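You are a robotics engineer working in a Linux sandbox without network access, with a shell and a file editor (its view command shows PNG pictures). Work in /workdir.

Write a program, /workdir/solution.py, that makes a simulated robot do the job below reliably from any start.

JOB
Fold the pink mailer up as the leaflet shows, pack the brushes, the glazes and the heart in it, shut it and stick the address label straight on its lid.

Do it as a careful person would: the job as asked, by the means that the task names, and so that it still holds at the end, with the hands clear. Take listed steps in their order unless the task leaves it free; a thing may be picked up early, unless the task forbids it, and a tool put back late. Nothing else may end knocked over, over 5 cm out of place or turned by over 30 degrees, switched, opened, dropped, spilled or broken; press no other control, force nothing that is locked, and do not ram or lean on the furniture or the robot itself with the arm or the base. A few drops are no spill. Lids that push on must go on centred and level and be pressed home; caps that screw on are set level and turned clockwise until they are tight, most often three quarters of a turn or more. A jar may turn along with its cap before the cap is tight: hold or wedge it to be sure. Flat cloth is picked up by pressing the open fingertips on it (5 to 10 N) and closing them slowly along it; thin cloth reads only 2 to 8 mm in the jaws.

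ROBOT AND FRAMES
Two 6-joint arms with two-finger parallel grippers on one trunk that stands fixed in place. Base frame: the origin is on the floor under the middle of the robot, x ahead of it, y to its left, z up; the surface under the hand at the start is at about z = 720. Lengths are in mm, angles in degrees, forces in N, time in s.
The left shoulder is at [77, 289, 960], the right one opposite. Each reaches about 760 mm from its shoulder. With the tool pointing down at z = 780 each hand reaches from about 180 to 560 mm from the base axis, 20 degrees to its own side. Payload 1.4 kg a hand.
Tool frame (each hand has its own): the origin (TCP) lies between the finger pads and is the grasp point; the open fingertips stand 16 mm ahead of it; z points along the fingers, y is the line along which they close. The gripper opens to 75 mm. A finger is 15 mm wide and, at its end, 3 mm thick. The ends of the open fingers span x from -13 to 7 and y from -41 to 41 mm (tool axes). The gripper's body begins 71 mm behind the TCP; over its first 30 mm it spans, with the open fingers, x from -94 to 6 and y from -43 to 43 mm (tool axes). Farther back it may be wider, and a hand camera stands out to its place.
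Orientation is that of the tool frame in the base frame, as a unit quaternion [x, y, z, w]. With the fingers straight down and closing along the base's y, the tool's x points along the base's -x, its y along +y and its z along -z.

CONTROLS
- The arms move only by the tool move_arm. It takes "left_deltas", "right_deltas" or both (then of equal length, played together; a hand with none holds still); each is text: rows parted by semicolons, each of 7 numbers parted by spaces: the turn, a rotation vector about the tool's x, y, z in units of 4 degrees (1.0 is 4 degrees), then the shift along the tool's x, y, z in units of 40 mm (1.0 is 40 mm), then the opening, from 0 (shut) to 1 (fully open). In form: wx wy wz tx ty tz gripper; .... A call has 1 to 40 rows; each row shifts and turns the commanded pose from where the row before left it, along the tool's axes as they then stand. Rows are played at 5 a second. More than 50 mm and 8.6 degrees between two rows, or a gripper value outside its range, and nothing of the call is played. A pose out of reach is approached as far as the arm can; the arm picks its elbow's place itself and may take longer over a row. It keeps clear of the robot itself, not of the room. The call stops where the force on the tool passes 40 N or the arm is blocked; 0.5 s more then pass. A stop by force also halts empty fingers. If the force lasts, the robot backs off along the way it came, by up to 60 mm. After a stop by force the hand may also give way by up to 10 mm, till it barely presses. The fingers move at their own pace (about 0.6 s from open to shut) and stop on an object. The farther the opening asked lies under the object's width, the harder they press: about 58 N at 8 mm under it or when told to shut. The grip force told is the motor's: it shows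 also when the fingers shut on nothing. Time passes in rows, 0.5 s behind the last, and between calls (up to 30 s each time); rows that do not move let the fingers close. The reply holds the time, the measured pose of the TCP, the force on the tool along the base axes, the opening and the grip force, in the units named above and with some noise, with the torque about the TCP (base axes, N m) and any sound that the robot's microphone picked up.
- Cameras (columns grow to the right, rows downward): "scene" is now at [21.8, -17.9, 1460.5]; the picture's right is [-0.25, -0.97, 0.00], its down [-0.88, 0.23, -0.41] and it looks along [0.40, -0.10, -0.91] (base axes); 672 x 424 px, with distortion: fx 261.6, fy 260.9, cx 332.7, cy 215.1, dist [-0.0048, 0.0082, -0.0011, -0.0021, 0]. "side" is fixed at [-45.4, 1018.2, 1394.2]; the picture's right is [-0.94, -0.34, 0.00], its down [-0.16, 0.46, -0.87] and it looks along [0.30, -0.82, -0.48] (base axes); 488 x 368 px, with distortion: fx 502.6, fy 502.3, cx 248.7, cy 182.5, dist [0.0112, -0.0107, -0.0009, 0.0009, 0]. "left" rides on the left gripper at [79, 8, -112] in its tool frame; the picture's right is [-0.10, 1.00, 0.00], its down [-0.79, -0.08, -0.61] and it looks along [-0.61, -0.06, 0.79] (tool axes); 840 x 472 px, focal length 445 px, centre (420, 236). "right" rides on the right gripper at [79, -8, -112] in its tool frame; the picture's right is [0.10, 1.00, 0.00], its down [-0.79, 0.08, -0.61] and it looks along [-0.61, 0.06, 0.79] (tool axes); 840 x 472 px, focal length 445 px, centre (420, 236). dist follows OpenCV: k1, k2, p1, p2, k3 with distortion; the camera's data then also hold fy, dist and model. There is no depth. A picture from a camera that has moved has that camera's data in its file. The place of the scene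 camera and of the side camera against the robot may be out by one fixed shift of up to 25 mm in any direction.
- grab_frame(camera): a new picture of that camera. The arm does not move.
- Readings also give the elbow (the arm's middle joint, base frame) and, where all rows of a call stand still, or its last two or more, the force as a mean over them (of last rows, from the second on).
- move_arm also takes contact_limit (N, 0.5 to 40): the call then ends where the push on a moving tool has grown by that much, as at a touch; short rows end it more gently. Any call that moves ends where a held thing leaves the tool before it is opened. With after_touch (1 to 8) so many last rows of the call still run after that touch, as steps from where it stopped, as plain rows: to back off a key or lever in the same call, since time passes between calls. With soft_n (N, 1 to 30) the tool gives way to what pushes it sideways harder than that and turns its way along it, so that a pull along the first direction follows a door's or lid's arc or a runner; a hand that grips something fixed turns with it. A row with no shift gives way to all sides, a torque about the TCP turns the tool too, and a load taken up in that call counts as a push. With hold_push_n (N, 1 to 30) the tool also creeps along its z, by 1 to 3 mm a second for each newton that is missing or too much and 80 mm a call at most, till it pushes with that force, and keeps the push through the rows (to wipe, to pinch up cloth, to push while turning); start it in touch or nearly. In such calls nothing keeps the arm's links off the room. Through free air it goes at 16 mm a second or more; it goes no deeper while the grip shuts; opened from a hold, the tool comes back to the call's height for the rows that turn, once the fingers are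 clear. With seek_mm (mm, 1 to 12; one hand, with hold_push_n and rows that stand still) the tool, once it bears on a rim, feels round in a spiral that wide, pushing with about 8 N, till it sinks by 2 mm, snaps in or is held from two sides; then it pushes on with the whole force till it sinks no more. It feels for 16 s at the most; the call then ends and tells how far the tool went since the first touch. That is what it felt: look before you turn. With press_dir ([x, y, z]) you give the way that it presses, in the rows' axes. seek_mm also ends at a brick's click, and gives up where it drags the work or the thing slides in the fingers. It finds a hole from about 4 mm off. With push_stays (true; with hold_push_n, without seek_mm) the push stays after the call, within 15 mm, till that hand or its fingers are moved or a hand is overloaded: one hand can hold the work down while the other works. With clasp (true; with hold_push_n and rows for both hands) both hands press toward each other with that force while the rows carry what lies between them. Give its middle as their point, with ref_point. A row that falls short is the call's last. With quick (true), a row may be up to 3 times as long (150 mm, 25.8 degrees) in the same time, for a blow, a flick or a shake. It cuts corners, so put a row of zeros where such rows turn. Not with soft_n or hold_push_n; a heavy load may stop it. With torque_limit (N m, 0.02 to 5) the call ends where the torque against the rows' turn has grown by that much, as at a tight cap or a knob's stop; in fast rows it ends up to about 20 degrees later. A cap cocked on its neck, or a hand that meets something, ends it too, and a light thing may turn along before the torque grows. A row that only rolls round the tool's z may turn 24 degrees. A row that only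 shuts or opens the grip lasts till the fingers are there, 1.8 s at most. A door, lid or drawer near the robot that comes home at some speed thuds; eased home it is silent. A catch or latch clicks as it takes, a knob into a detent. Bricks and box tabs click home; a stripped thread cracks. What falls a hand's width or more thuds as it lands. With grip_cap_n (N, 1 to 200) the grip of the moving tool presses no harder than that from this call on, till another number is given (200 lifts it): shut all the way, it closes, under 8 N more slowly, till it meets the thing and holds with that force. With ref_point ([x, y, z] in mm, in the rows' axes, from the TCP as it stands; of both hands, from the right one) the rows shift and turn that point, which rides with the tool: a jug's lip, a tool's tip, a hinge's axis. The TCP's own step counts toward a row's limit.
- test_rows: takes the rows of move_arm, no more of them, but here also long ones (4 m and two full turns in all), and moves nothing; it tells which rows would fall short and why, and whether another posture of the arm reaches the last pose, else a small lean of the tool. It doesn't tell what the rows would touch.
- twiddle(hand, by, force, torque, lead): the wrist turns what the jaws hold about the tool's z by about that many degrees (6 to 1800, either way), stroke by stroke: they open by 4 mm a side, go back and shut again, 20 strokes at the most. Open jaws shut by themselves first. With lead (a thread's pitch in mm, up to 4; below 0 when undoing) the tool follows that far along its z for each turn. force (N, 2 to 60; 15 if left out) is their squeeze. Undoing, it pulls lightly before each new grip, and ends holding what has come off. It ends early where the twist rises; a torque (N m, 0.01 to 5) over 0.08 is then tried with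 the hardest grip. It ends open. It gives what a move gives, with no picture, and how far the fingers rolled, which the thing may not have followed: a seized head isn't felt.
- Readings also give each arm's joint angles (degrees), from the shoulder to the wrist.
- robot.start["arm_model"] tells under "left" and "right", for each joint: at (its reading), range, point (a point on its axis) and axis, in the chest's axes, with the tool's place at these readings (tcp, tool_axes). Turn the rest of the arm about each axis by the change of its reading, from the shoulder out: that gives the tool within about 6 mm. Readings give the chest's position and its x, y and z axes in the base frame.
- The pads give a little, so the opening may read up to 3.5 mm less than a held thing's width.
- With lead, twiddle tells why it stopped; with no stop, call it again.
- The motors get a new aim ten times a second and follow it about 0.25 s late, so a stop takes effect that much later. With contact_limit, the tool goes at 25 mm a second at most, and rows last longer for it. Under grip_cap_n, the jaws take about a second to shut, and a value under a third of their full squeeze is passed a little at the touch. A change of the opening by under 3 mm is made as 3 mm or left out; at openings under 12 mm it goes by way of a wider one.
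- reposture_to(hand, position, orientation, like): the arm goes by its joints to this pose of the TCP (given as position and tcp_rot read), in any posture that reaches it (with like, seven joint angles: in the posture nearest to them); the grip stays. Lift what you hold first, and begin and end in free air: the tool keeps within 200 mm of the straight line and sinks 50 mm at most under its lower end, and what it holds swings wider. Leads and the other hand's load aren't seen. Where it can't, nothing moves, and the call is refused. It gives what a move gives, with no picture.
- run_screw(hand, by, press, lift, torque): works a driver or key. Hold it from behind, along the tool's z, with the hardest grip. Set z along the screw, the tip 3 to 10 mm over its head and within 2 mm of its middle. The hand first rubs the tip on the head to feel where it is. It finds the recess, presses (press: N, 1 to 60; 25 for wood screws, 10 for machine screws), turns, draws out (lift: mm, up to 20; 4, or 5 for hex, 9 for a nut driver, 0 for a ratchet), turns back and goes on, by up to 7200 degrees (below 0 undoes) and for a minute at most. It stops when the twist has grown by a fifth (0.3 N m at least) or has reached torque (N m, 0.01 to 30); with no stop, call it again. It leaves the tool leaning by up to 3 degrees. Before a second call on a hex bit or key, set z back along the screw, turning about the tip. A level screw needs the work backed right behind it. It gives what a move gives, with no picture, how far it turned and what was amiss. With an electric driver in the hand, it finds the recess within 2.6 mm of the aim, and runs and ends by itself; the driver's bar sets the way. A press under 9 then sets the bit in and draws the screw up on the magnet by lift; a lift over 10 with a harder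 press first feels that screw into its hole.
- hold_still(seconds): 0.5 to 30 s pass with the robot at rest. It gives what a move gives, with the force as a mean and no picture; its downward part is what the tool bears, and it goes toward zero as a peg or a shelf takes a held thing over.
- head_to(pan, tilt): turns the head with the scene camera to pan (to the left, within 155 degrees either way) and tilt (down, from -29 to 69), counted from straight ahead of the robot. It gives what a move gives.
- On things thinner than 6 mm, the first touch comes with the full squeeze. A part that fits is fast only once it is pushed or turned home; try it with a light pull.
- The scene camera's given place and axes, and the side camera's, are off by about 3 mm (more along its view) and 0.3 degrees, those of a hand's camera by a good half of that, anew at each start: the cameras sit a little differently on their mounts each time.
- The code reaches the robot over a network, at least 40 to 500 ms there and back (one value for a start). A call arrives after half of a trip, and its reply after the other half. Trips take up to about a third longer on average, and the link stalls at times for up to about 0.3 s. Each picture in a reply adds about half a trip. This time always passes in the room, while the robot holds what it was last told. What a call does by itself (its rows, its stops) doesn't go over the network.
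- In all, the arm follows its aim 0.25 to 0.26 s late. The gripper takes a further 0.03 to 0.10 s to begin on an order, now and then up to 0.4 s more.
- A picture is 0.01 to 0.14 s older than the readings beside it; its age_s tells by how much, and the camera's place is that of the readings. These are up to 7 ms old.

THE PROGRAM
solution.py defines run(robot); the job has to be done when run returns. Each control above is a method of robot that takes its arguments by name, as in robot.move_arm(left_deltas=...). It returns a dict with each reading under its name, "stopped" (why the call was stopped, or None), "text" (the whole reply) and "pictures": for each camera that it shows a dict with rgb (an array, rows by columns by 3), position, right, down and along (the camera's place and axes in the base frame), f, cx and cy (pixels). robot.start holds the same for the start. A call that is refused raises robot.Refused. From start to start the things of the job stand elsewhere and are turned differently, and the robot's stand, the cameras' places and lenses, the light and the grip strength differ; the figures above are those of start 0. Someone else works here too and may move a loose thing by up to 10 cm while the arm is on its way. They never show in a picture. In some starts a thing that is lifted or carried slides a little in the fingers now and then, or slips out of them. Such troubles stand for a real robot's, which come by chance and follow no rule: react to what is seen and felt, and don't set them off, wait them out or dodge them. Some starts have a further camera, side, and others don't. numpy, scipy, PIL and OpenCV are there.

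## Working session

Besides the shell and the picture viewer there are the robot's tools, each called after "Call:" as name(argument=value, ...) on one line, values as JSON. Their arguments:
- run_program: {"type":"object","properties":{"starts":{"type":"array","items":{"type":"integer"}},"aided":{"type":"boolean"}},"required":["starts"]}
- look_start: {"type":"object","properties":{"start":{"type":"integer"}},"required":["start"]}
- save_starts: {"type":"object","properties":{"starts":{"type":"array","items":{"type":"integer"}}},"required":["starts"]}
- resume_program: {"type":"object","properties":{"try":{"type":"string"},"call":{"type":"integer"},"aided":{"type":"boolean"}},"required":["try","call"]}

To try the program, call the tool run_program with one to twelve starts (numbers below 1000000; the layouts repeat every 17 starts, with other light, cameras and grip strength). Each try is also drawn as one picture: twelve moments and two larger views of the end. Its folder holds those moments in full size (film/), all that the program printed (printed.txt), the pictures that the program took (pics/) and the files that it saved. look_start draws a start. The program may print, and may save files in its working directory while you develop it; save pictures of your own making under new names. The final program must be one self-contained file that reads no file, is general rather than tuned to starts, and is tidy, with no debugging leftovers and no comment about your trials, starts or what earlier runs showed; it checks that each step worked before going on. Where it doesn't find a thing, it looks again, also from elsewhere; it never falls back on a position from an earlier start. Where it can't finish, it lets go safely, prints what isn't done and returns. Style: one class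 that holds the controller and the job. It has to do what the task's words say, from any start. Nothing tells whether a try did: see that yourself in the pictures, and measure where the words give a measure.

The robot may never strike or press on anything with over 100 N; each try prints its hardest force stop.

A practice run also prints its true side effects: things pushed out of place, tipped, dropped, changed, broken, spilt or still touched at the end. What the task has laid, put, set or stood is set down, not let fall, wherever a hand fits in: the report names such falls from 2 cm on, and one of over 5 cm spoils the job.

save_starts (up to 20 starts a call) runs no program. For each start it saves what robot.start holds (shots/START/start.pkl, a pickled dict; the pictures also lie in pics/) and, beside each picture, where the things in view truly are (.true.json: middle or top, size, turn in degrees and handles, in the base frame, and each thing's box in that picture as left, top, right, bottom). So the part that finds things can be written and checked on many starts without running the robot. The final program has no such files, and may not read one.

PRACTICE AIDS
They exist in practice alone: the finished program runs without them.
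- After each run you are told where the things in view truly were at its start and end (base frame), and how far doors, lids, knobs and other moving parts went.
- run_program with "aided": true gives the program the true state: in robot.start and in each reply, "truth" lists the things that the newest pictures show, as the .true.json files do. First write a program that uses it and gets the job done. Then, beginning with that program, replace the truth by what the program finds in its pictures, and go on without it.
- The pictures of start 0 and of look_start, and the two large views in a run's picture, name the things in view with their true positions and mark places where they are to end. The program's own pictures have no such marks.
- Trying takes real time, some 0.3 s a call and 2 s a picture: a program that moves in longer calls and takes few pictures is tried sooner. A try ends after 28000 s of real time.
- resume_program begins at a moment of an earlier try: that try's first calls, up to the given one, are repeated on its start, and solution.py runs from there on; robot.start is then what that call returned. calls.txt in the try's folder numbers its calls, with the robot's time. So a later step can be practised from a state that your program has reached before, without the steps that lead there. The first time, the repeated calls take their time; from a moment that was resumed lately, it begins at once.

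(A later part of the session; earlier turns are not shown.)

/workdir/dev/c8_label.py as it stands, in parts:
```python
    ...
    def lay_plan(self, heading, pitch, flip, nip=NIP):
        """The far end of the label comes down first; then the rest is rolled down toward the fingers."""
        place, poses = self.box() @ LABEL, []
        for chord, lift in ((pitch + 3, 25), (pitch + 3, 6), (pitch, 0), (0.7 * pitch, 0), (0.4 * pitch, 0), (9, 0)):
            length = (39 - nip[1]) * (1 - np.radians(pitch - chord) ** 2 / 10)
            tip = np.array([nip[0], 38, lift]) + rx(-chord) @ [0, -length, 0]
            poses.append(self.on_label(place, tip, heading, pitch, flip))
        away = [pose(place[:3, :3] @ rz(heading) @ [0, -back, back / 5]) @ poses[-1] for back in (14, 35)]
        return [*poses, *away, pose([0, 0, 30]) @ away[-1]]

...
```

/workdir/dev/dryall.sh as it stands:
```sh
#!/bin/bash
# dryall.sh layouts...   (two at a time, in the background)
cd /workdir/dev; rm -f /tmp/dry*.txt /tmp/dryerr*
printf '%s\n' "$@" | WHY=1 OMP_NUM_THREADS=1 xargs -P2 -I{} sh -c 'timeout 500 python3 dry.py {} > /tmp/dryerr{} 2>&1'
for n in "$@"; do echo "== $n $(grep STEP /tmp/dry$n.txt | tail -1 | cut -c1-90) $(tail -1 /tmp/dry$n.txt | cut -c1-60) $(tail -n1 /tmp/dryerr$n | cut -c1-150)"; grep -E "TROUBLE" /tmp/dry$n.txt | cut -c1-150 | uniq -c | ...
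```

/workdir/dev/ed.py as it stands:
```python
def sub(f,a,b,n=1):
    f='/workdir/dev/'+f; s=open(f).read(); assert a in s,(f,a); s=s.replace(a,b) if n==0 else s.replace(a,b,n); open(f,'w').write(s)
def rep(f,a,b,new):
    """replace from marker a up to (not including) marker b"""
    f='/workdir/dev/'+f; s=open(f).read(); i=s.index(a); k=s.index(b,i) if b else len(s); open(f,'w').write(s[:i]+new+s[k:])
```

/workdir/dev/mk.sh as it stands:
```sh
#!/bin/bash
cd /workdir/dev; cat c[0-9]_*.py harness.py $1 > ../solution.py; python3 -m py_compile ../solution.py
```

View /tmp/m.png

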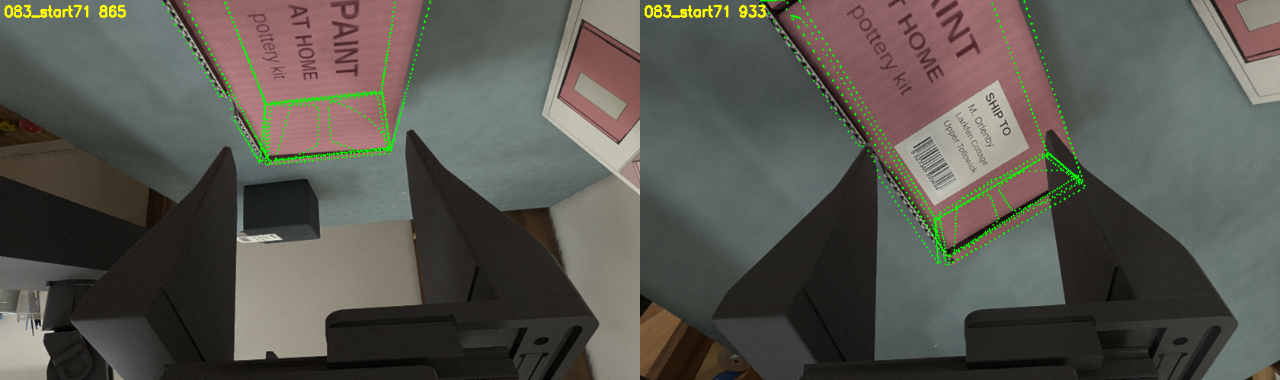

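```bash
cd /workdir; for s in 45 57 61 64 65 67 69 71 72 73; do echo -n "$s "; grep -h "in jaws" runs/083_start$s/log.txt | awk '{printf "%s %.1f %s %s %s| ", $3,$4,$5,$6,$7}'; grep -h " near label\| down label\| off label" runs/083_start$s/log.txt | sed -e 's/.*add//' | tr '\n' '|'; grep -h "label on lid" runs/083_start$s/log.txt | tail -1; done; grep -n "track left" runs/083_start71/log.txt | sed -n 10,20p
```

```text
45 0.77 -0.0 [ -1.2 -23.7|  [21.6 10.8 97. ] y1 t45| [24.9  2.9 75. ] y1 t1| [24.  -0.6 64. ] y0 t2|  label on lid 0.71 [-3.2 -0.4 -0. ]
57 0.77 0.5 [ -4.5 -24.5|  [20.8  9.4 96. ] y0 t44| [23.   2.4 74. ] y0 t2| [23.  -0.6 64. ] y0 t2|  label on lid 0.75 [-3.5 -0.1 -0.5]
61 0.75 1.1 [ -2.7 -27.|  [ 22.  14. 105.] y0 t47| [24.  0. 74.] y0 t1| [24. -4. 65.] y0 t2|  label on lid 0.73 [-6.  -0.7 -0.5]
64 0.76 1.6 [ -0.7 -25.8|  [ 21.2  10.6 100. ] y1 t47| [22.   0.6 75. ] y1 t2| [21.9 -2.8 65. ] y0 t2|  label on lid 0.78 [-5.   1.5 -0.5]
65 0.81 1.5 [ -1.6 -23.|  [20.7 11.6 97. ] y1 t45| [24.7  4.  74. ] y1 t2| [25.1  1.1 65. ] y1 t0|  label on lid 0.77 [-2.1 -1.7  0.5]
67 0.80 0.5 [ -4.6 -23.|  [25.4  8.8 99. ] y0 t45| [24.7  4.7 75. ] y1 t5| [24.   0.7 66. ] y1 t4|  label on lid 0.78 [-1.3 -0.1  0. ]
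69 0.79 1.0 [ -3.8 -23.1|  [24.2  9.6 98. ] y0 t47| [26.   1.5 75. ] y0 t0| [26.  -1.5 65. ] y1 t0|  label on lid 0.80 [-3.5 -3.1  0.5]
71 0.76 -0.0 [ -3.2 -29.7|  [ 22.9   3.8 102. ] y0 t44| [25.2 -4.1 76. ] y1 t8| [25.3 -7.1 66. ] y0 t5|  label on lid 0.71 [-9.6 -0.5  2.5]
72 0.79 1.5 [ -6.6 -22.7|  [ 20.8  11.4 100. ] y1 t45| [22.   1.4 76. ] y2 t5| [22.  -1.6 66. ] y2 t5|  label on lid 0.73 [-4.   0.8  1.5]
73 0.78 1.0 [ -0.3 -22.8|  [18.2 11.7 99. ] y1 t46| [21.1  6.6 79. ] y1 t6| [22.1  3.2 66. ] y0 t4|  label on lid 0.73 [ 0.4  4.1 -0.5]
152:  track left 46 0.85 moved [-1.8  0.2  0.1]
193:  track left 92 0.84 moved [-3.1  4.7 -0.6]
228:  track left 132 0.28 moved [ 1.9 -0.4 -0.3]
244:  track left 120 0.28 moved [2.  0.7 0.5]
331:  track left 128 0.87 moved [ 0.8  0.8 -0.4]
369:  track left 95 0.93 moved [1.  0.5 0.1]
374:  track left 140 0.74 moved [ 0.2 -0.1 -0.1]
406:  track left 193 0.80 moved [ 3.3  1.4 -0.2]
444:  track left 157 0.75 moved [ 1.9 -1.  -0.3]
468:  track left 54 0.00 moved [0. 0. 0.]
471:  track left 149 0.89 moved [ 6.2 -2.  -0. ]
```

```bash
cd /workdir/dev; PYTHONPATH=. python3 - <<'E'
from ed import *
sub('c8_label.py',"tip = np.array([nip[0], 38, lift])","tip = np.array([nip[0], 41, lift])")
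E
cd ..; bash dev/dryall.sh 0 4; tail -n 3 /tmp/dry0.txt /tmp/dry4.txt; grep -c TROUBLE /tmp/dry0.txt /tmp/dry4.txt; bash dev/mk.sh e51.py; cp solution.py dev/sol_086.py; cat dev/e51.py
```

```text
== 0 STEP pressing the label on t993 cpu 170 [388.9 -34.  -89.8] DONE 
== 4 STEP pressing the label on t1046 cpu 179 [409.6 -30.7 -89. ] DONE 
==> /tmp/dry0.txt <==
  label on lid 1.00 [0. 0. 0.]
STEP pressing the label on t993 cpu 170 [388.9 -34.  -89.8]
DONE

==> /tmp/dry4.txt <==
  label on lid 1.00 [0. 0. 0.]
STEP pressing the label on t1046 cpu 179 [409.6 -30.7 -89. ]
DONE
/tmp/dry0.txt:0
/tmp/dry4.txt:0
CK=None
def experiment(j):
    j.survey(); j.say('surveyed'); j.mark('cal')
    pickle.dump(dict(things=j.things,places=j.places,edge=j.edge,x=j.x),open('world.pkl','wb'))
    T=j.robot.truth
    if T:
        m=T['pink mailer']; G=j.box()@inverse(pose([*m['centre'][:2],720],rz(m['yaw'])))
        for n,k in (('brushes','brushes'),('glazes','glazes'),('heart','heart'),('board','goods board'),('label','address label')):
            if k in T:
                t=T[k]; log('ERR',n,difference(j.places[n],G@pose([*t['centre'][:2],t['foot_top_z'][1]],rz(t['yaw']-90*(n=='heart'))))[[0,1,2,5]])
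    log('edge',j.edge,'leaflet',j.places['leaflet'][:3,3],{h:j.things[h+' furniture'].T[1,3] for h in HANDS})
    j.fold(); j.fill(); j.shut(); j.label(); j.snap('scene'); j.say('DONE'); print('done',j.label_off)
```

Call:
run_program(starts=[66,68,72,73,67,65,74,75,76,77,78,80], aided=true)

```text
start 66: the program ran to its end; ended at 1669 s after 719 calls; force stops 1, the hardest at 40 N; side effects: none; picture: runs/087_start66/film.png
truly, at the start (base frame, mm): pink mailer middle [378.0, 41.0, 721.0], turned -65.0 degrees; brushes middle [618.0, 430.0, 738.0], turned -110.0 degrees; pink mailer inside top [382.0, 43.0, 723.0], turned -65.0 degrees; glazes middle [547.0, 453.0, 739.0], turned -105.0 degrees; heart middle [469.0, 458.0, 738.0], turned -114.0 degrees; address label middle [410.0, -370.0, 795.0], turned -60.0 degrees; pink mailer front wall middle [296.0, 4.0, 721.0], turned to 0.0 degrees (shut 90.0, open 0.0); pink mailer left front ear middle [247.0, 114.0, 721.0], turned to -0.0 degrees (shut 90.0, open 0.0); pink mailer right front ear middle [347.0, -106.0, 721.0], turned to -0.0 degrees (shut 90.0, open 0.0); pink mailer left outer wall middle [324.0, 159.0, 721.0], turned to -0.0 degrees (shut 90.0, open 0.0); pink mailer right outer wall middle [432.0, -77.0, 721.0], turned to -0.0 degrees (shut 90.0, open 0.0); pink mailer left wall top middle [309.0, 191.0, 721.0], turned to -0.0 degrees (shut 90.0, open 0.0); pink mailer right wall top middle [447.0, -109.0, 721.0], turned to -0.0 degrees (shut 90.0, open 0.0); pink mailer back wall middle [460.0, 79.0, 721.0], turned to -0.0 degrees (shut 90.0, open 0.0); pink mailer left inner wall middle [295.0, 222.0, 721.0], turned to 0.0 degrees (shut 90.0, open 0.0); pink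 mailer right inner wall middle [461.0, -140.0, 721.0], turned to 0.0 degrees (shut 90.0, open 0.0)
truly, at the end (base frame, mm): pink mailer middle [417.0, -5.0, 721.0], turned -88.0 degrees; brushes middle [460.0, 1.0, 731.0], turned 92.0 degrees; pink mailer inside top [421.0, -5.0, 723.0], turned -88.0 degrees; glazes middle [432.0, -1.0, 732.0], turned 92.0 degrees; heart middle [395.0, -6.0, 731.0], turned -88.0 degrees; address label middle [418.0, -27.0, 784.0], turned -88.0 degrees; label feeder middle [449.0, -347.0, 757.0], turned -60.0 degrees; goods board middle [547.0, 453.0, 725.0], turned -108.0 degrees; pink mailer right wall top middle [420.0, -100.0, 785.0], turned to 90.4 degrees (shut 90.0, open 0.0); pink mailer right front ear middle [387.0, -101.0, 752.0], turned to 89.5 degrees (shut 90.0, open 0.0); pink mailer left wall top middle [414.0, 90.0, 785.0], turned to 90.3 degrees (shut 90.0, open 0.0)
truly, parts that move: pink mailer front wall turns from 90 (shut) to 0 (open) degrees: 0 at the start, 0 to 138.7 on the way, 89.2 at the end; pink mailer left front ear turns from 90 (shut) to 0 (open) degrees: -0 at the start, -5.9 to 161.7 on the way, 89.5 at the end; pink mailer right front ear turns from 90 (shut) to 0 (open) degrees: -0 at the start, -5.9 to 159.1 on the way, 89.5 at the end; pink mailer left outer wall turns from 90 (shut) to 0 (open) degrees: -0 at the start, -0 to 91.6 on the way, 89.6 at the end; pink mailer right outer wall turns from 90 (shut) to 0 (open) degrees: -0 at the start, -0.1 to 90.5 on the way, 89.6 at the end; pink mailer left wall top turns from 90 (shut) to 0 (open) degrees: -0 at the start, -4.4 to 90.6 on the way, 90.3 at the end; pink mailer right wall top turns from 90 (shut) to 0 (open) degrees: -0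 at the start, -0 to 98 on the way, 90.4 at the end; pink mailer back wall turns from 90 (shut) to 0 (open) degrees: -0 at the start, -0.1 to 91.2 on the way, 91.2 at the end
done (np.float64(2.224858805145953), np.float64(0.4999999999999997))

start 68: the program ran to its end; ended at 1871 s after 763 calls; force stops 1, the hardest at 40 N; side effects: none; picture: runs/087_start68/film.png
truly, at the start (base frame, mm): pink mailer middle [275.0, -116.0, 721.0], turned -119.0 degrees; brushes middle [275.0, 272.0, 738.0], turned 68.0 degrees; pink mailer inside top [278.0, -118.0, 723.0], turned -119.0 degrees; glazes middle [346.0, 246.0, 739.0], turned 73.0 degrees; heart middle [424.0, 240.0, 738.0], turned 64.0 degrees; address label middle [350.0, -489.0, 795.0], turned -108.0 degrees; pink mailer left inner wall middle [370.0, 59.0, 721.0], turned to 0.0 degrees (shut 90.0, open 0.0); goods board middle [346.0, 246.0, 725.0], turned 70.0 degrees; pink mailer left wall top middle [354.0, 29.0, 721.0], turned to -0.0 degrees (shut 90.0, open 0.0); pink mailer left outer wall middle [337.0, -2.0, 721.0], turned to -0.0 degrees (shut 90.0, open 0.0); pink mailer left front ear middle [255.0, 33.0, 721.0], turned to -0.0 degrees (shut 90.0, open 0.0); pink mailer back wall middle [354.0, -160.0, 721.0], turned to -0.0 degrees (shut 90.0, open 0.0); pink mailer right outer wall middle [212.0, -230.0, 721.0], turned to -0.0 degrees (shut 90.0, open 0.0); pink mailer right back ear middle [295.0, -265.0, 721.0], turned to 0.0 degrees (shut 90.0, open 0.0); pink mailer front wall middle [195.0, -73.0, 721.0], turned to 0.0 degrees (shut 90.0, open 0.0); pink mailer left back ear middle [411.0, -52.0, 721.0], turned to 0.0 degrees (shut 90.0, open 0.0)
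truly, at the end (base frame, mm): pink mailer middle [398.0, -28.0, 721.0], turned -89.0 degrees; brushes middle [441.0, -24.0, 731.0], turned -89.0 degrees; pink mailer inside top [402.0, -28.0, 723.0], turned -89.0 degrees; glazes middle [414.0, -31.0, 732.0], turned -89.0 degrees; heart middle [377.0, -29.0, 731.0], turned 91.0 degrees; address label middle [403.0, -53.0, 784.0], turned -89.0 degrees; label feeder middle [393.0, -503.0, 757.0], turned -108.0 degrees; goods board middle [346.0, 246.0, 725.0], turned 70.0 degrees; pink mailer right wall top middle [400.0, -123.0, 785.0], turned to 84.8 degrees (shut 90.0, open 0.0); pink mailer right front ear middle [367.0, -123.0, 752.0], turned to 89.9 degrees (shut 90.0, open 0.0); pink mailer right outer wall middle [400.0, -126.0, 753.0], turned to 89.6 degrees (shut 90.0, open 0.0); pink mailer right inner wall middle [400.0, -119.0, 754.0], turned to 94.5 degrees (shut 90.0, open 0.0); pink mailer right lid wing middle [401.0, -114.0, 759.0], turned to 92.8 degrees (shut 90.0, open 0.0); order tray middle [630.0, 730.0, 915.0], turned -90.0 degrees; pink mailer right back ear middle [433.0, -122.0, 751.0], turned to 90.0 degrees (shut 90.0, open 0.0)
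truly, parts that move: pink mailer left inner wall turns from 90 (shut) to 0 (open) degrees: 0 at the start, 0 to 111.3 on the way, 88.9 at the end; pink mailer left wall top turns from 90 (shut) to 0 (open) degrees: -0 at the start, -3.9 to 92.1 on the way, 90.4 at the end; pink mailer left outer wall turns from 90 (shut) to 0 (open) degrees: -0 at the start, -0.4 to 92 on the way, 89.6 at the end; pink mailer left front ear turns from 90 (shut) to 0 (open) degrees: -0 at the start, -6.3 to 161.5 on the way, 89.5 at the end; pink mailer back wall turns from 90 (shut) to 0 (open) degrees: -0 at the start, -0.1 to 91.2 on the way, 91.1 at the end; pink mailer right outer wall turns from 90 (shut) to 0 (open) degrees: -0 at the start, -0.1 to 90.4 on the way, 89.6 at the end; pink mailer right back ear turns from 90 (shut) to 0 (open) degrees: 0 at the start, 0 to 172 on the way, 90 at the end; pink mailer front wall turns from 90 (shut) to 0 (open) degrees: 0 at the start, 0 to 139 on the way, 89.2 at the end
done (np.float64(2.1912111020303127), np.float64(0.9999999999999998))

start 72: the program ran to its end; ended at 2048 s after 860 calls; force stops 0; side effects: none; picture: runs/087_start72/film.png
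truly, at the start (base frame, mm): pink mailer middle [225.0, 38.0, 721.0], turned -92.0 degrees; brushes middle [341.0, 430.0, 738.0], turned -91.0 degrees; pink mailer inside top [228.0, 38.0, 723.0], turned -92.0 degrees; glazes middle [266.0, 429.0, 739.0], turned -86.0 degrees; heart middle [191.0, 407.0, 738.0], turned -95.0 degrees; address label middle [285.0, -314.0, 795.0], turned -108.0 degrees; goods board middle [266.0, 429.0, 725.0], turned -89.0 degrees; pink mailer back wall middle [315.0, 34.0, 721.0], turned to -0.0 degrees (shut 90.0, open 0.0); pink mailer right back ear middle [308.0, -87.0, 721.0], turned to -0.0 degrees (shut 90.0, open 0.0); pink mailer lid middle [404.0, 30.0, 721.0], turned to 0.0 degrees (shut 90.0, open 0.0); pink mailer left back ear middle [319.0, 155.0, 721.0], turned to 0.0 degrees (shut 90.0, open 0.0); pink mailer right outer wall middle [219.0, -92.0, 721.0], turned to -0.0 degrees (shut 90.0, open 0.0); pink mailer front wall middle [134.0, 42.0, 721.0], turned to 0.0 degrees (shut 90.0, open 0.0); pink mailer left outer wall middle [230.0, 168.0, 721.0], turned to -0.0 degrees (shut 90.0, open 0.0); pink mailer right lid wing middle [400.0, -80.0, 721.0], turned to 0.0 degrees (shut 90.0, open 0.0); pink mailer right wall top middle [217.0, -126.0, 721.0], turned to 0.0 degrees (shut 90.0, open 0.0)
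truly, at the end (base frame, mm): pink mailer middle [417.0, -14.0, 721.0], turned -88.0 degrees; brushes middle [460.0, -10.0, 731.0], turned 92.0 degrees; pink mailer inside top [421.0, -14.0, 723.0], turned -88.0 degrees; glazes middle [433.0, -10.0, 732.0], turned 92.0 degrees; heart middle [395.0, -14.0, 731.0], turned -88.0 degrees; address label middle [420.0, -39.0, 784.0], turned -87.0 degrees; goods board middle [266.0, 429.0, 725.0], turned -89.0 degrees; label feeder middle [328.0, -328.0, 757.0], turned -108.0 degrees; pink mailer right wall top middle [421.0, -109.0, 785.0], turned to 90.2 degrees (shut 90.0, open 0.0); pink mailer right front ear middle [387.0, -110.0, 752.0], turned to 89.8 degrees (shut 90.0, open 0.0); pink mailer right outer wall middle [421.0, -112.0, 753.0], turned to 89.6 degrees (shut 90.0, open 0.0); pink mailer left wall top middle [413.0, 81.0, 784.0], turned to 91.5 degrees (shut 90.0, open 0.0)
truly, parts that move: pink mailer back wall turns from 90 (shut) to 0 (open) degrees: -0 at the start, -0.1 to 91.2 on the way, 91.2 at the end; pink mailer right back ear turns from 90 (shut) to 0 (open) degrees: -0 at the start, -0 to 172 on the way, 90 at the end; pink mailer lid turns from 90 (shut) to 0 (open) degrees: 0 at the start, -60.8 to 91.1 on the way, 91.1 at the end; pink mailer left back ear turns from 90 (shut) to 0 (open) degrees: 0 at the start, 0 to 172 on the way, 89.5 at the end; pink mailer right outer wall turns from 90 (shut) to 0 (open) degrees: -0 at the start, -0 to 91.6 on the way, 89.6 at the end; pink mailer front wall turns from 90 (shut) to 0 (open) degrees: 0 at the start, 0 to 139.4 on the way, 89.2 at the end; pink mailer left outer wall turns from 90 (shut) to 0 (open) degrees: -0 at the start, -0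 to 90.5 on the way, 89.6 at the end; pink mailer right lid wing turns from 90 (shut) to 0 (open) degrees: 0 at the start, 0 to 158.4 on the way, 94.2 at the end
done (np.float64(0.963144010578043), np.float64(0.4999999999999999))

start 73: the program ran to its end; ended at 2004 s after 802 calls; force stops 0; side effects: none; picture: runs/087_start73/film.png
truly, at the start (base frame, mm): pink mailer middle [440.0, -172.0, 721.0], turned -94.0 degrees; brushes middle [573.0, 357.0, 738.0], turned 55.0 degrees; pink mailer inside top [444.0, -172.0, 723.0], turned -94.0 degrees; glazes middle [636.0, 316.0, 739.0], turned 60.0 degrees; heart middle [711.0, 291.0, 738.0], turned 51.0 degrees; address label middle [547.0, -490.0, 795.0], turned -121.0 degrees; pink mailer front wall middle [350.0, -165.0, 721.0], turned to 0.0 degrees (shut 90.0, open 0.0); pink mailer left front ear middle [360.0, -44.0, 721.0], turned to -0.0 degrees (shut 90.0, open 0.0); pink mailer left outer wall middle [449.0, -42.0, 721.0], turned to -0.0 degrees (shut 90.0, open 0.0); pink mailer left wall top middle [452.0, -7.0, 721.0], turned to -0.0 degrees (shut 90.0, open 0.0); pink mailer right front ear middle [342.0, -286.0, 721.0], turned to -0.0 degrees (shut 90.0, open 0.0); pink mailer left inner wall middle [454.0, 27.0, 721.0], turned to 0.0 degrees (shut 90.0, open 0.0); pink mailer right outer wall middle [431.0, -301.0, 721.0], turned to -0.0 degrees (shut 90.0, open 0.0); pink mailer back wall middle [530.0, -178.0, 721.0], turned to -0.0 degrees (shut 90.0, open 0.0); pink mailer left back ear middle [537.0, -57.0, 721.0], turned to 0.0 degrees (shut 90.0, open 0.0); pink mailer right wall top middle [428.0, -336.0, 721.0], turned to 0.0 degrees (shut 90.0, open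 0.0)
truly, at the end (base frame, mm): pink mailer middle [419.0, -44.0, 721.0], turned -87.0 degrees; brushes middle [462.0, -33.0, 731.0], turned -87.0 degrees; pink mailer inside top [423.0, -44.0, 723.0], turned -87.0 degrees; glazes middle [435.0, -34.0, 732.0], turned -87.0 degrees; heart middle [398.0, -45.0, 731.0], turned 92.0 degrees; address label middle [425.0, -65.0, 784.0], turned -87.0 degrees; label feeder middle [585.0, -513.0, 757.0], turned -121.0 degrees; pink mailer right wall top middle [424.0, -139.0, 784.0], turned to 92.1 degrees (shut 90.0, open 0.0); pink mailer right front ear middle [391.0, -140.0, 752.0], turned to 89.8 degrees (shut 90.0, open 0.0); pink mailer right outer wall middle [424.0, -142.0, 753.0], turned to 89.6 degrees (shut 90.0, open 0.0); pink mailer right inner wall middle [423.0, -135.0, 753.0], turned to 87.2 degrees (shut 90.0, open 0.0); pink mailer right lid wing middle [424.0, -130.0, 759.0], turned to 92.9 degrees (shut 90.0, open 0.0); pink mailer right back ear middle [456.0, -137.0, 751.0], turned to 90.1 degrees (shut 90.0, open 0.0)
truly, parts that move: pink mailer front wall turns from 90 (shut) to 0 (open) degrees: 0 at the start, 0 to 138.7 on the way, 89.2 at the end; pink mailer left front ear turns from 90 (shut) to 0 (open) degrees: -0 at the start, -5.9 to 161.2 on the way, 89.5 at the end; pink mailer left outer wall turns from 90 (shut) to 0 (open) degrees: -0 at the start, -2.9 to 91.8 on the way, 89.6 at the end; pink mailer left wall top turns from 90 (shut) to 0 (open) degrees: -0 at the start, -4.4 to 90.3 on the way, 89.9 at the end; pink mailer right front ear turns from 90 (shut) to 0 (open) degrees: -0 at the start, -5.9 to 161.5 on the way, 89.8 at the end; pink mailer left inner wall turns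 from 90 (shut) to 0 (open) degrees: 0 at the start, 0 to 110.5 on the way, 89.4 at the end; pink mailer right outer wall turns from 90 (shut) to 0 (open) degrees: -0 at the start, -0.1 to 90.5 on the way, 89.6 at the end; pink mailer back wall turns from 90 (shut) to 0 (open) degrees: -0 at the start, -0.2 to 91.2 on the way, 91.2 at the end
done (np.float64(3.1508531095468637), np.float64(0.5000000000000002))

start 67: the program ran to its end; ended at 2004 s after 865 calls; force stops 0; side effects: none; picture: runs/087_start67/film.png
truly, at the start (base frame, mm): pink mailer middle [450.0, -142.0, 721.0], turned -107.0 degrees; brushes middle [433.0, 203.0, 738.0], turned 123.0 degrees; pink mailer inside top [454.0, -143.0, 723.0], turned -107.0 degrees; glazes middle [494.0, 247.0, 739.0], turned 128.0 degrees; heart middle [544.0, 307.0, 738.0], turned 119.0 degrees; address label middle [414.0, -475.0, 795.0], turned -96.0 degrees; pink mailer front wall middle [364.0, -115.0, 721.0], turned to 0.0 degrees (shut 90.0, open 0.0); pink mailer right front ear middle [329.0, -231.0, 721.0], turned to -0.0 degrees (shut 90.0, open 0.0); pink mailer right outer wall middle [412.0, -266.0, 721.0], turned to -0.0 degrees (shut 90.0, open 0.0); pink mailer right wall top middle [401.0, -299.0, 721.0], turned to -0.0 degrees (shut 90.0, open 0.0); pink mailer right inner wall middle [391.0, -332.0, 721.0], turned to 0.0 degrees (shut 90.0, open 0.0); pink mailer left front ear middle [401.0, 0.0, 721.0], turned to -0.0 degrees (shut 90.0, open 0.0); pink mailer back wall middle [537.0, -169.0, 721.0], turned to -0.0 degrees (shut 90.0, open 0.0); pink mailer right back ear middle [499.0, -284.0, 721.0], turned to 0.0 degrees (shut 90.0, open 0.0); pink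 mailer left outer wall middle [489.0, -18.0, 721.0], turned to -0.0 degrees (shut 90.0, open 0.0); pink mailer left wall top middle [499.0, 15.0, 721.0], turned to -0.0 degrees (shut 90.0, open 0.0)
truly, at the end (base frame, mm): pink mailer middle [416.0, -36.0, 721.0], turned -88.0 degrees; brushes middle [459.0, -32.0, 731.0], turned 93.0 degrees; pink mailer inside top [420.0, -35.0, 723.0], turned -88.0 degrees; glazes middle [431.0, -33.0, 732.0], turned 93.0 degrees; heart middle [394.0, -36.0, 731.0], turned -87.0 degrees; address label middle [417.0, -58.0, 784.0], turned -87.0 degrees; label feeder middle [458.0, -480.0, 757.0], turned -96.0 degrees; goods board middle [495.0, 247.0, 725.0], turned 125.0 degrees; pink mailer right wall top middle [420.0, -131.0, 784.0], turned to 91.9 degrees (shut 90.0, open 0.0); pink mailer right front ear middle [387.0, -132.0, 752.0], turned to 89.5 degrees (shut 90.0, open 0.0); pink mailer right outer wall middle [420.0, -134.0, 753.0], turned to 89.6 degrees (shut 90.0, open 0.0); pink mailer right inner wall middle [420.0, -127.0, 753.0], turned to 87.4 degrees (shut 90.0, open 0.0); pink mailer right lid wing middle [420.0, -123.0, 759.0], turned to 89.0 degrees (shut 90.0, open 0.0); pink mailer right back ear middle [452.0, -129.0, 751.0], turned to 89.5 degrees (shut 90.0, open 0.0)
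truly, parts that move: pink mailer front wall turns from 90 (shut) to 0 (open) degrees: 0 at the start, 0 to 138.4 on the way, 89.2 at the end; pink mailer right front ear turns from 90 (shut) to 0 (open) degrees: -0 at the start, -5.5 to 160.6 on the way, 89.5 at the end; pink mailer right outer wall turns from 90 (shut) to 0 (open) degrees: -0 at the start, -0.1 to 90.5 on the way, 89.6 at the end; pink mailer right wall top turns from 90 (shut) to 0 (open) degrees: -0 at the start, -0.5 to 98 on the way, 91.9 at the end; pink mailer right inner wall turns from 90 (shut) to 0 (open) degrees: 0 at the start, -0.1 to 104.9 on the way, 87.4 at the end; pink mailer left front ear turns from 90 (shut) to 0 (open) degrees: -0 at the start, -5.5 to 162.6 on the way, 89.5 at the end; pink mailer back wall turns from 90 (shut) to 0 (open) degrees: -0 at the start, -0.3 to 91.2 on the way, 91.2 at the end; pink mailer right back ear turns from 90 (shut) to 0 (open) degrees: 0 at the start, 0 to 172 on the way, 89.5 at the end
done (np.float64(2.9730878431920464), np.float64(1.192983278911967e-16))

start 65: the program ran to its end; ended at 1882 s after 830 calls; force stops 0; side effects: none; picture: runs/087_start65/film.png
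truly, at the start (base frame, mm): pink mailer middle [369.0, -155.0, 721.0], turned -112.0 degrees; brushes middle [449.0, 214.0, 738.0], turned -159.0 degrees; pink mailer inside top [372.0, -157.0, 723.0], turned -112.0 degrees; glazes middle [420.0, 283.0, 739.0], turned -154.0 degrees; heart middle [373.0, 345.0, 738.0], turned -163.0 degrees; address label middle [439.0, -459.0, 795.0], turned -124.0 degrees; pink mailer front wall middle [285.0, -122.0, 721.0], turned to 0.0 degrees (shut 90.0, open 0.0); pink mailer right outer wall middle [321.0, -276.0, 721.0], turned to -0.0 degrees (shut 90.0, open 0.0); pink mailer back wall middle [453.0, -189.0, 721.0], turned to -0.0 degrees (shut 90.0, open 0.0); pink mailer right front ear middle [241.0, -235.0, 721.0], turned to -0.0 degrees (shut 90.0, open 0.0); goods board middle [420.0, 283.0, 725.0], turned -157.0 degrees; pink mailer right back ear middle [407.0, -301.0, 721.0], turned to 0.0 degrees (shut 90.0, open 0.0); pink mailer right wall top middle [308.0, -308.0, 721.0], turned to -0.0 degrees (shut 90.0, open 0.0); pink mailer left outer wall middle [417.0, -34.0, 721.0], turned to -0.0 degrees (shut 90.0, open 0.0); pink mailer right inner wall middle [295.0, -340.0, 721.0], turned to 0.0 degrees (shut 90.0, open 0.0); pink mailer left inner wall middle [442.0, 30.0, 721.0], turned to 0.0 degrees (shut 90.0, open 0.0)
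truly, at the end (base frame, mm): pink mailer middle [392.0, -72.0, 721.0], turned -96.0 degrees; brushes middle [423.0, 304.0, 738.0], turned -160.0 degrees; pink mailer inside top [396.0, -72.0, 723.0], turned -96.0 degrees; glazes middle [443.0, 340.0, 739.0], turned -160.0 degrees; heart middle [367.0, 354.0, 738.0], turned -151.0 degrees; address label middle [439.0, -459.0, 795.0], turned -124.0 degrees; goods board middle [421.0, 283.0, 725.0], turned -158.0 degrees; pink mailer left outer wall middle [401.0, 26.0, 753.0], turned to 89.6 degrees (shut 90.0, open 0.0); pink mailer left wall top middle [401.0, 23.0, 784.0], turned to 90.8 degrees (shut 90.0, open 0.0); pink mailer left front ear middle [368.0, 26.0, 752.0], turned to 89.5 degrees (shut 90.0, open 0.0); pink mailer left back ear middle [434.0, 19.0, 752.0], turned to 89.5 degrees (shut 90.0, open 0.0); label feeder middle [476.0, -485.0, 757.0], turned -124.0 degrees; pink mailer left inner wall middle [401.0, 19.0, 753.0], turned to 88.5 degrees (shut 90.0, open 0.0); pink mailer left lid wing middle [473.0, 6.0, 846.0], turned to 92.8 degrees (shut 90.0, open 0.0); pink mailer right lid wing middle [456.0, -165.0, 846.0], turned to 93.1 degrees (shut 90.0, open 0.0); pink mailer right wall top middle [382.0, -167.0, 784.0], turned to 91.1 degrees (shut 90.0, open 0.0)
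truly, parts that move: pink mailer front wall turns from 90 (shut) to 0 (open) degrees: 0 at the start, 0 to 137.6 on the way, 89.5 at the end; pink mailer right outer wall turns from 90 (shut) to 0 (open) degrees: -0 at the start, -0 to 90.4 on the way, 89.6 at the end; pink mailer back wall turns from 90 (shut) to 0 (open) degrees: -0 at the start, -0 to 91.2 on the way, 89.3 at the end; pink mailer right front ear turns from 90 (shut) to 0 (open) degrees: -0 at the start, -4.2 to 160.2 on the way, 89.6 at the end; pink mailer right back ear turns from 90 (shut) to 0 (open) degrees: 0 at the start, 0 to 172 on the way, 89.6 at the end; pink mailer right wall top turns from 90 (shut) to 0 (open) degrees: -0 at the start, -0.3 to 91.3 on the way, 91.1 at the end; pink mailer left outer wall turns from 90 (shut) to 0 (open) degrees: -0 at the start, -0.1 to 91.9 on the way, 89.6 at the end; pink mailer right inner wall turns from 90 (shut) to 0 (open) degrees: 0 at the start, 0 to 107.9 on the way, 88.2 at the end
too many troubles

start 74: the program ran to its end; ended at 1712 s after 741 calls; force stops 0; side effects: none; picture: runs/087_start74/film.png
truly, at the start (base frame, mm): pink mailer middle [389.0, -146.0, 721.0], turned -160.0 degrees; brushes middle [417.0, 277.0, 738.0], turned -109.0 degrees; pink mailer inside top [391.0, -150.0, 723.0], turned -160.0 degrees; glazes middle [345.0, 299.0, 739.0], turned -104.0 degrees; heart middle [267.0, 301.0, 738.0], turned -113.0 degrees; address label middle [388.0, -496.0, 795.0], turned -112.0 degrees; pink mailer front wall middle [358.0, -61.0, 721.0], turned to 0.0 degrees (shut 90.0, open 0.0); pink mailer right front ear middle [245.0, -104.0, 721.0], turned to -0.0 degrees (shut 90.0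, open 0.0); pink mailer right outer wall middle [267.0, -190.0, 721.0], turned to -0.0 degrees (shut 90.0, open 0.0); pink mailer right wall top middle [234.0, -202.0, 721.0], turned to -0.0 degrees (shut 90.0, open 0.0); pink mailer right inner wall middle [202.0, -214.0, 721.0], turned to -0.0 degrees (shut 90.0, open 0.0); pink mailer right back ear middle [306.0, -271.0, 721.0], turned to 0.0 degrees (shut 90.0, open 0.0); pink mailer back wall middle [420.0, -231.0, 721.0], turned to -0.0 degrees (shut 90.0, open 0.0); pink mailer left front ear middle [473.0, -21.0, 721.0], turned to -0.0 degrees (shut 90.0, open 0.0); pink mailer left outer wall middle [511.0, -101.0, 721.0], turned to -0.0 degrees (shut 90.0, open 0.0); pink mailer left wall top middle [544.0, -90.0, 721.0], turned to -0.0 degrees (shut 90.0, open 0.0)
truly, at the end (base frame, mm): pink mailer middle [418.0, -34.0, 721.0], turned -91.0 degrees; brushes middle [461.0, -34.0, 731.0], turned 89.0 degrees; pink mailer inside top [422.0, -34.0, 723.0], turned -91.0 degrees; glazes middle [434.0, -33.0, 732.0], turned 89.0 degrees; heart middle [397.0, -32.0, 731.0], turned 88.0 degrees; address label middle [418.0, -55.0, 784.0], turned -90.0 degrees; label feeder middle [430.0, -512.0, 757.0], turned -112.0 degrees; goods board middle [345.0, 299.0, 725.0], turned -107.0 degrees; pink mailer right wall top middle [416.0, -129.0, 784.0], turned to 91.9 degrees (shut 90.0, open 0.0); pink mailer right front ear middle [383.0, -128.0, 752.0], turned to 89.5 degrees (shut 90.0, open 0.0); pink mailer right outer wall middle [416.0, -132.0, 753.0], turned to 89.6 degrees (shut 90.0, open 0.0); pink mailer right inner wall middle [416.0, -125.0, 753.0], turned to 87.4 degrees (shut 90.0, open 0.0);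 pink mailer right lid wing middle [416.0, -120.0, 759.0], turned to 91.3 degrees (shut 90.0, open 0.0); pink mailer right back ear middle [448.0, -130.0, 751.0], turned to 89.5 degrees (shut 90.0, open 0.0)
truly, parts that move: pink mailer front wall turns from 90 (shut) to 0 (open) degrees: 0 at the start, 0 to 138.3 on the way, 89.2 at the end; pink mailer right front ear turns from 90 (shut) to 0 (open) degrees: -0 at the start, -5.2 to 161.8 on the way, 89.5 at the end; pink mailer right outer wall turns from 90 (shut) to 0 (open) degrees: -0 at the start, -0.1 to 90.5 on the way, 89.6 at the end; pink mailer right wall top turns from 90 (shut) to 0 (open) degrees: -0 at the start, -0.2 to 92.1 on the way, 91.9 at the end; pink mailer right inner wall turns from 90 (shut) to 0 (open) degrees: -0 at the start, -0 to 110.7 on the way, 87.4 at the end; pink mailer right back ear turns from 90 (shut) to 0 (open) degrees: 0 at the start, 0 to 172 on the way, 89.5 at the end; pink mailer back wall turns from 90 (shut) to 0 (open) degrees: -0 at the start, -0 to 91.2 on the way, 91.2 at the end; pink mailer left front ear turns from 90 (shut) to 0 (open) degrees: -0 at the start, -5.2 to 161.8 on the way, 89.5 at the end
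done (np.float64(2.8328369403200306), np.float64(0.5))

start 75: the program ran to its end; ended at 1736 s after 772 calls; force stops 1, the hardest at 40 N; side effects: none; picture: runs/087_start75/film.png
truly, at the start (base frame, mm): pink mailer middle [335.0, -12.0, 721.0], turned -84.0 degrees; brushes middle [452.0, 503.0, 738.0], turned 25.0 degrees; pink mailer inside top [339.0, -11.0, 723.0], turned -84.0 degrees; glazes middle [486.0, 436.0, 739.0], turned 30.0 degrees; heart middle [538.0, 377.0, 738.0], turned 21.0 degrees; address label middle [422.0, -347.0, 795.0], turned -89.0 degrees; pink mailer front wall middle [245.0, -21.0, 721.0], turned to 0.0 degrees (shut 90.0, open 0.0); pink mailer right front ear middle [259.0, -142.0, 721.0], turned to -0.0 degrees (shut 90.0, open 0.0); pink mailer left front ear middle [234.0, 99.0, 721.0], turned to -0.0 degrees (shut 90.0, open 0.0); pink mailer right outer wall middle [349.0, -141.0, 721.0], turned to -0.0 degrees (shut 90.0, open 0.0); pink mailer left outer wall middle [322.0, 117.0, 721.0], turned to -0.0 degrees (shut 90.0, open 0.0); pink mailer back wall middle [425.0, -3.0, 721.0], turned to -0.0 degrees (shut 90.0, open 0.0); pink mailer right wall top middle [352.0, -176.0, 721.0], turned to 0.0 degrees (shut 90.0, open 0.0); pink mailer left wall top middle [318.0, 152.0, 721.0], turned to 0.0 degrees (shut 90.0, open 0.0); pink mailer right back ear middle [436.0, -123.0, 721.0], turned to -0.0 degrees (shut 90.0, open 0.0); pink mailer left back ear middle [411.0, 118.0, 721.0], turned to 0.0 degrees (shut 90.0, open 0.0)
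truly, at the end (base frame, mm): pink mailer middle [420.0, -13.0, 721.0], turned -90.0 degrees; brushes middle [463.0, -10.0, 731.0], turned -90.0 degrees; pink mailer inside top [424.0, -13.0, 723.0], turned -90.0 degrees; glazes middle [436.0, -11.0, 732.0], turned -90.0 degrees; heart middle [399.0, -14.0, 731.0], turned -89.0 degrees; address label middle [422.0, -33.0, 784.0], turned -90.0 degrees; label feeder middle [467.0, -346.0, 757.0], turned -89.0 degrees; goods board middle [486.0, 436.0, 725.0], turned 27.0 degrees; pink mailer right wall top middle [420.0, -108.0, 784.0], turned to 91.0 degrees (shut 90.0, open 0.0); pink mailer right front ear middle [387.0, -108.0, 752.0], turned to 89.5 degrees (shut 90.0, open 0.0); pink mailer right outer wall middle [420.0, -111.0, 753.0], turned to 89.6 degrees (shut 90.0, open 0.0); pink mailer right inner wall middle [420.0, -104.0, 753.0], turned to 88.4 degrees (shut 90.0, open 0.0); pink mailer right lid wing middle [421.0, -99.0, 759.0], turned to 92.2 degrees (shut 90.0, open 0.0)
truly, parts that move: pink mailer front wall turns from 90 (shut) to 0 (open) degrees: 0 at the start, 0 to 137.8 on the way, 89.2 at the end; pink mailer right front ear turns from 90 (shut) to 0 (open) degrees: -0 at the start, -4.5 to 160.1 on the way, 89.5 at the end; pink mailer left front ear turns from 90 (shut) to 0 (open) degrees: -0 at the start, -4.5 to 161.7 on the way, 89.5 at the end; pink mailer right outer wall turns from 90 (shut) to 0 (open) degrees: -0 at the start, -0.1 to 90.4 on the way, 89.6 at the end; pink mailer left outer wall turns from 90 (shut) to 0 (open) degrees: -0 at the start, -0.1 to 91.8 on the way, 89.6 at the end; pink mailer back wall turns from 90 (shut) to 0 (open) degrees: -0 at the start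, -0.1 to 91.2 on the way, 91.2 at the end; pink mailer right wall top turns from 90 (shut) to 0 (open) degrees: 0 at the start, -0.3 to 98.2 on the way, 91 at the end; pink mailer left wall top turns from 90 (shut) to 0 (open) degrees: 0 at the start, -4.8 to 91 on the way, 90.7 at the end
done (np.float64(3.509758264114465), np.float64(0.5000000000000003))

start 76: the program ran to its end; ended at 1799 s after 736 calls; force stops 0; side effects: none; picture: runs/087_start76/film.png
truly, at the start (base frame, mm): pink mailer middle [375.0, -1.0, 721.0], turned -76.0 degrees; brushes middle [533.0, 399.0, 738.0], turned -58.0 degrees; pink mailer inside top [379.0, 0.0, 723.0], turned -76.0 degrees; glazes middle [471.0, 357.0, 739.0], turned -53.0 degrees; heart middle [419.0, 298.0, 738.0], turned -62.0 degrees; address label middle [413.0, -312.0, 795.0], turned -116.0 degrees; label feeder middle [453.0, -332.0, 757.0], turned -116.0 degrees; pink mailer right inner wall middle [425.0, -194.0, 721.0], turned to 0.0 degrees (shut 90.0, open 0.0); pink mailer right wall top middle [416.0, -160.0, 721.0], turned to -0.0 degrees (shut 90.0, open 0.0); goods board middle [471.0, 357.0, 725.0], turned -56.0 degrees; pink mailer right front ear middle [319.0, -140.0, 721.0], turned to -0.0 degrees (shut 90.0, open 0.0); pink mailer right outer wall middle [408.0, -127.0, 721.0], turned to -0.0 degrees (shut 90.0, open 0.0); pink mailer left inner wall middle [326.0, 192.0, 721.0], turned to 0.0 degrees (shut 90.0, open 0.0); pink mailer left wall top middle [334.0, 159.0, 721.0], turned to -0.0 degrees (shut 90.0, open 0.0); pink mailer right back ear middle [492.0, -96.0, 721.0], turned to 0.0 degrees (shut 90.0, open 0.0)
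truly, at the end (base frame, mm): pink mailer middle [419.0, -49.0, 721.0], turned -87.0 degrees; brushes middle [462.0, -43.0, 731.0], turned -87.0 degrees; pink mailer inside top [423.0, -48.0, 723.0], turned -87.0 degrees; glazes middle [435.0, -48.0, 732.0], turned -87.0 degrees; heart middle [397.0, -52.0, 731.0], turned -85.0 degrees; address label middle [425.0, -75.0, 784.0], turned -87.0 degrees; label feeder middle [453.0, -332.0, 757.0], turned -116.0 degrees; goods board middle [471.0, 357.0, 725.0], turned -56.0 degrees; pink mailer right wall top middle [425.0, -144.0, 784.0], turned to 93.1 degrees (shut 90.0, open 0.0); pink mailer right front ear middle [391.0, -145.0, 752.0], turned to 89.8 degrees (shut 90.0, open 0.0); pink mailer right outer wall middle [425.0, -147.0, 753.0], turned to 89.6 degrees (shut 90.0, open 0.0); pink mailer right inner wall middle [424.0, -140.0, 753.0], turned to 86.3 degrees (shut 90.0, open 0.0); pink mailer right lid wing middle [425.0, -136.0, 759.0], turned to 89.1 degrees (shut 90.0, open 0.0); pink mailer right back ear middle [457.0, -141.0, 751.0], turned to 90.0 degrees (shut 90.0, open 0.0)
truly, parts that move: pink mailer right inner wall turns from 90 (shut) to 0 (open) degrees: 0 at the start, 0 to 111.9 on the way, 86.3 at the end; pink mailer right wall top turns from 90 (shut) to 0 (open) degrees: -0 at the start, -5 to 94.1 on the way, 93.1 at the end; pink mailer right front ear turns from 90 (shut) to 0 (open) degrees: -0 at the start, -5.9 to 160 on the way, 89.8 at the end; pink mailer right outer wall turns from 90 (shut) to 0 (open) degrees: -0 at the start, -0.9 to 91.8 on the way, 89.6 at the end; pink mailer left inner wall turns from 90 (shut) to 0 (open) degrees: 0 at the start, 0 to 104.4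 on the way, 88.3 at the end; pink mailer left wall top turns from 90 (shut) to 0 (open) degrees: -0 at the start, -0.3 to 98.2 on the way, 91 at the end; pink mailer right back ear turns from 90 (shut) to 0 (open) degrees: 0 at the start, 0 to 172 on the way, 90 at the end; pink mailer left outer wall turns from 90 (shut) to 0 (open) degrees: -0 at the start, -0 to 90.5 on the way, 89.6 at the end
done (np.float64(2.977076927190168), np.float64(0.999999999999999))

start 77: the program ran to its end; ended at 1791 s after 703 calls; force stops 2, the hardest at 40 N; side effects: none; picture: runs/087_start77/film.png
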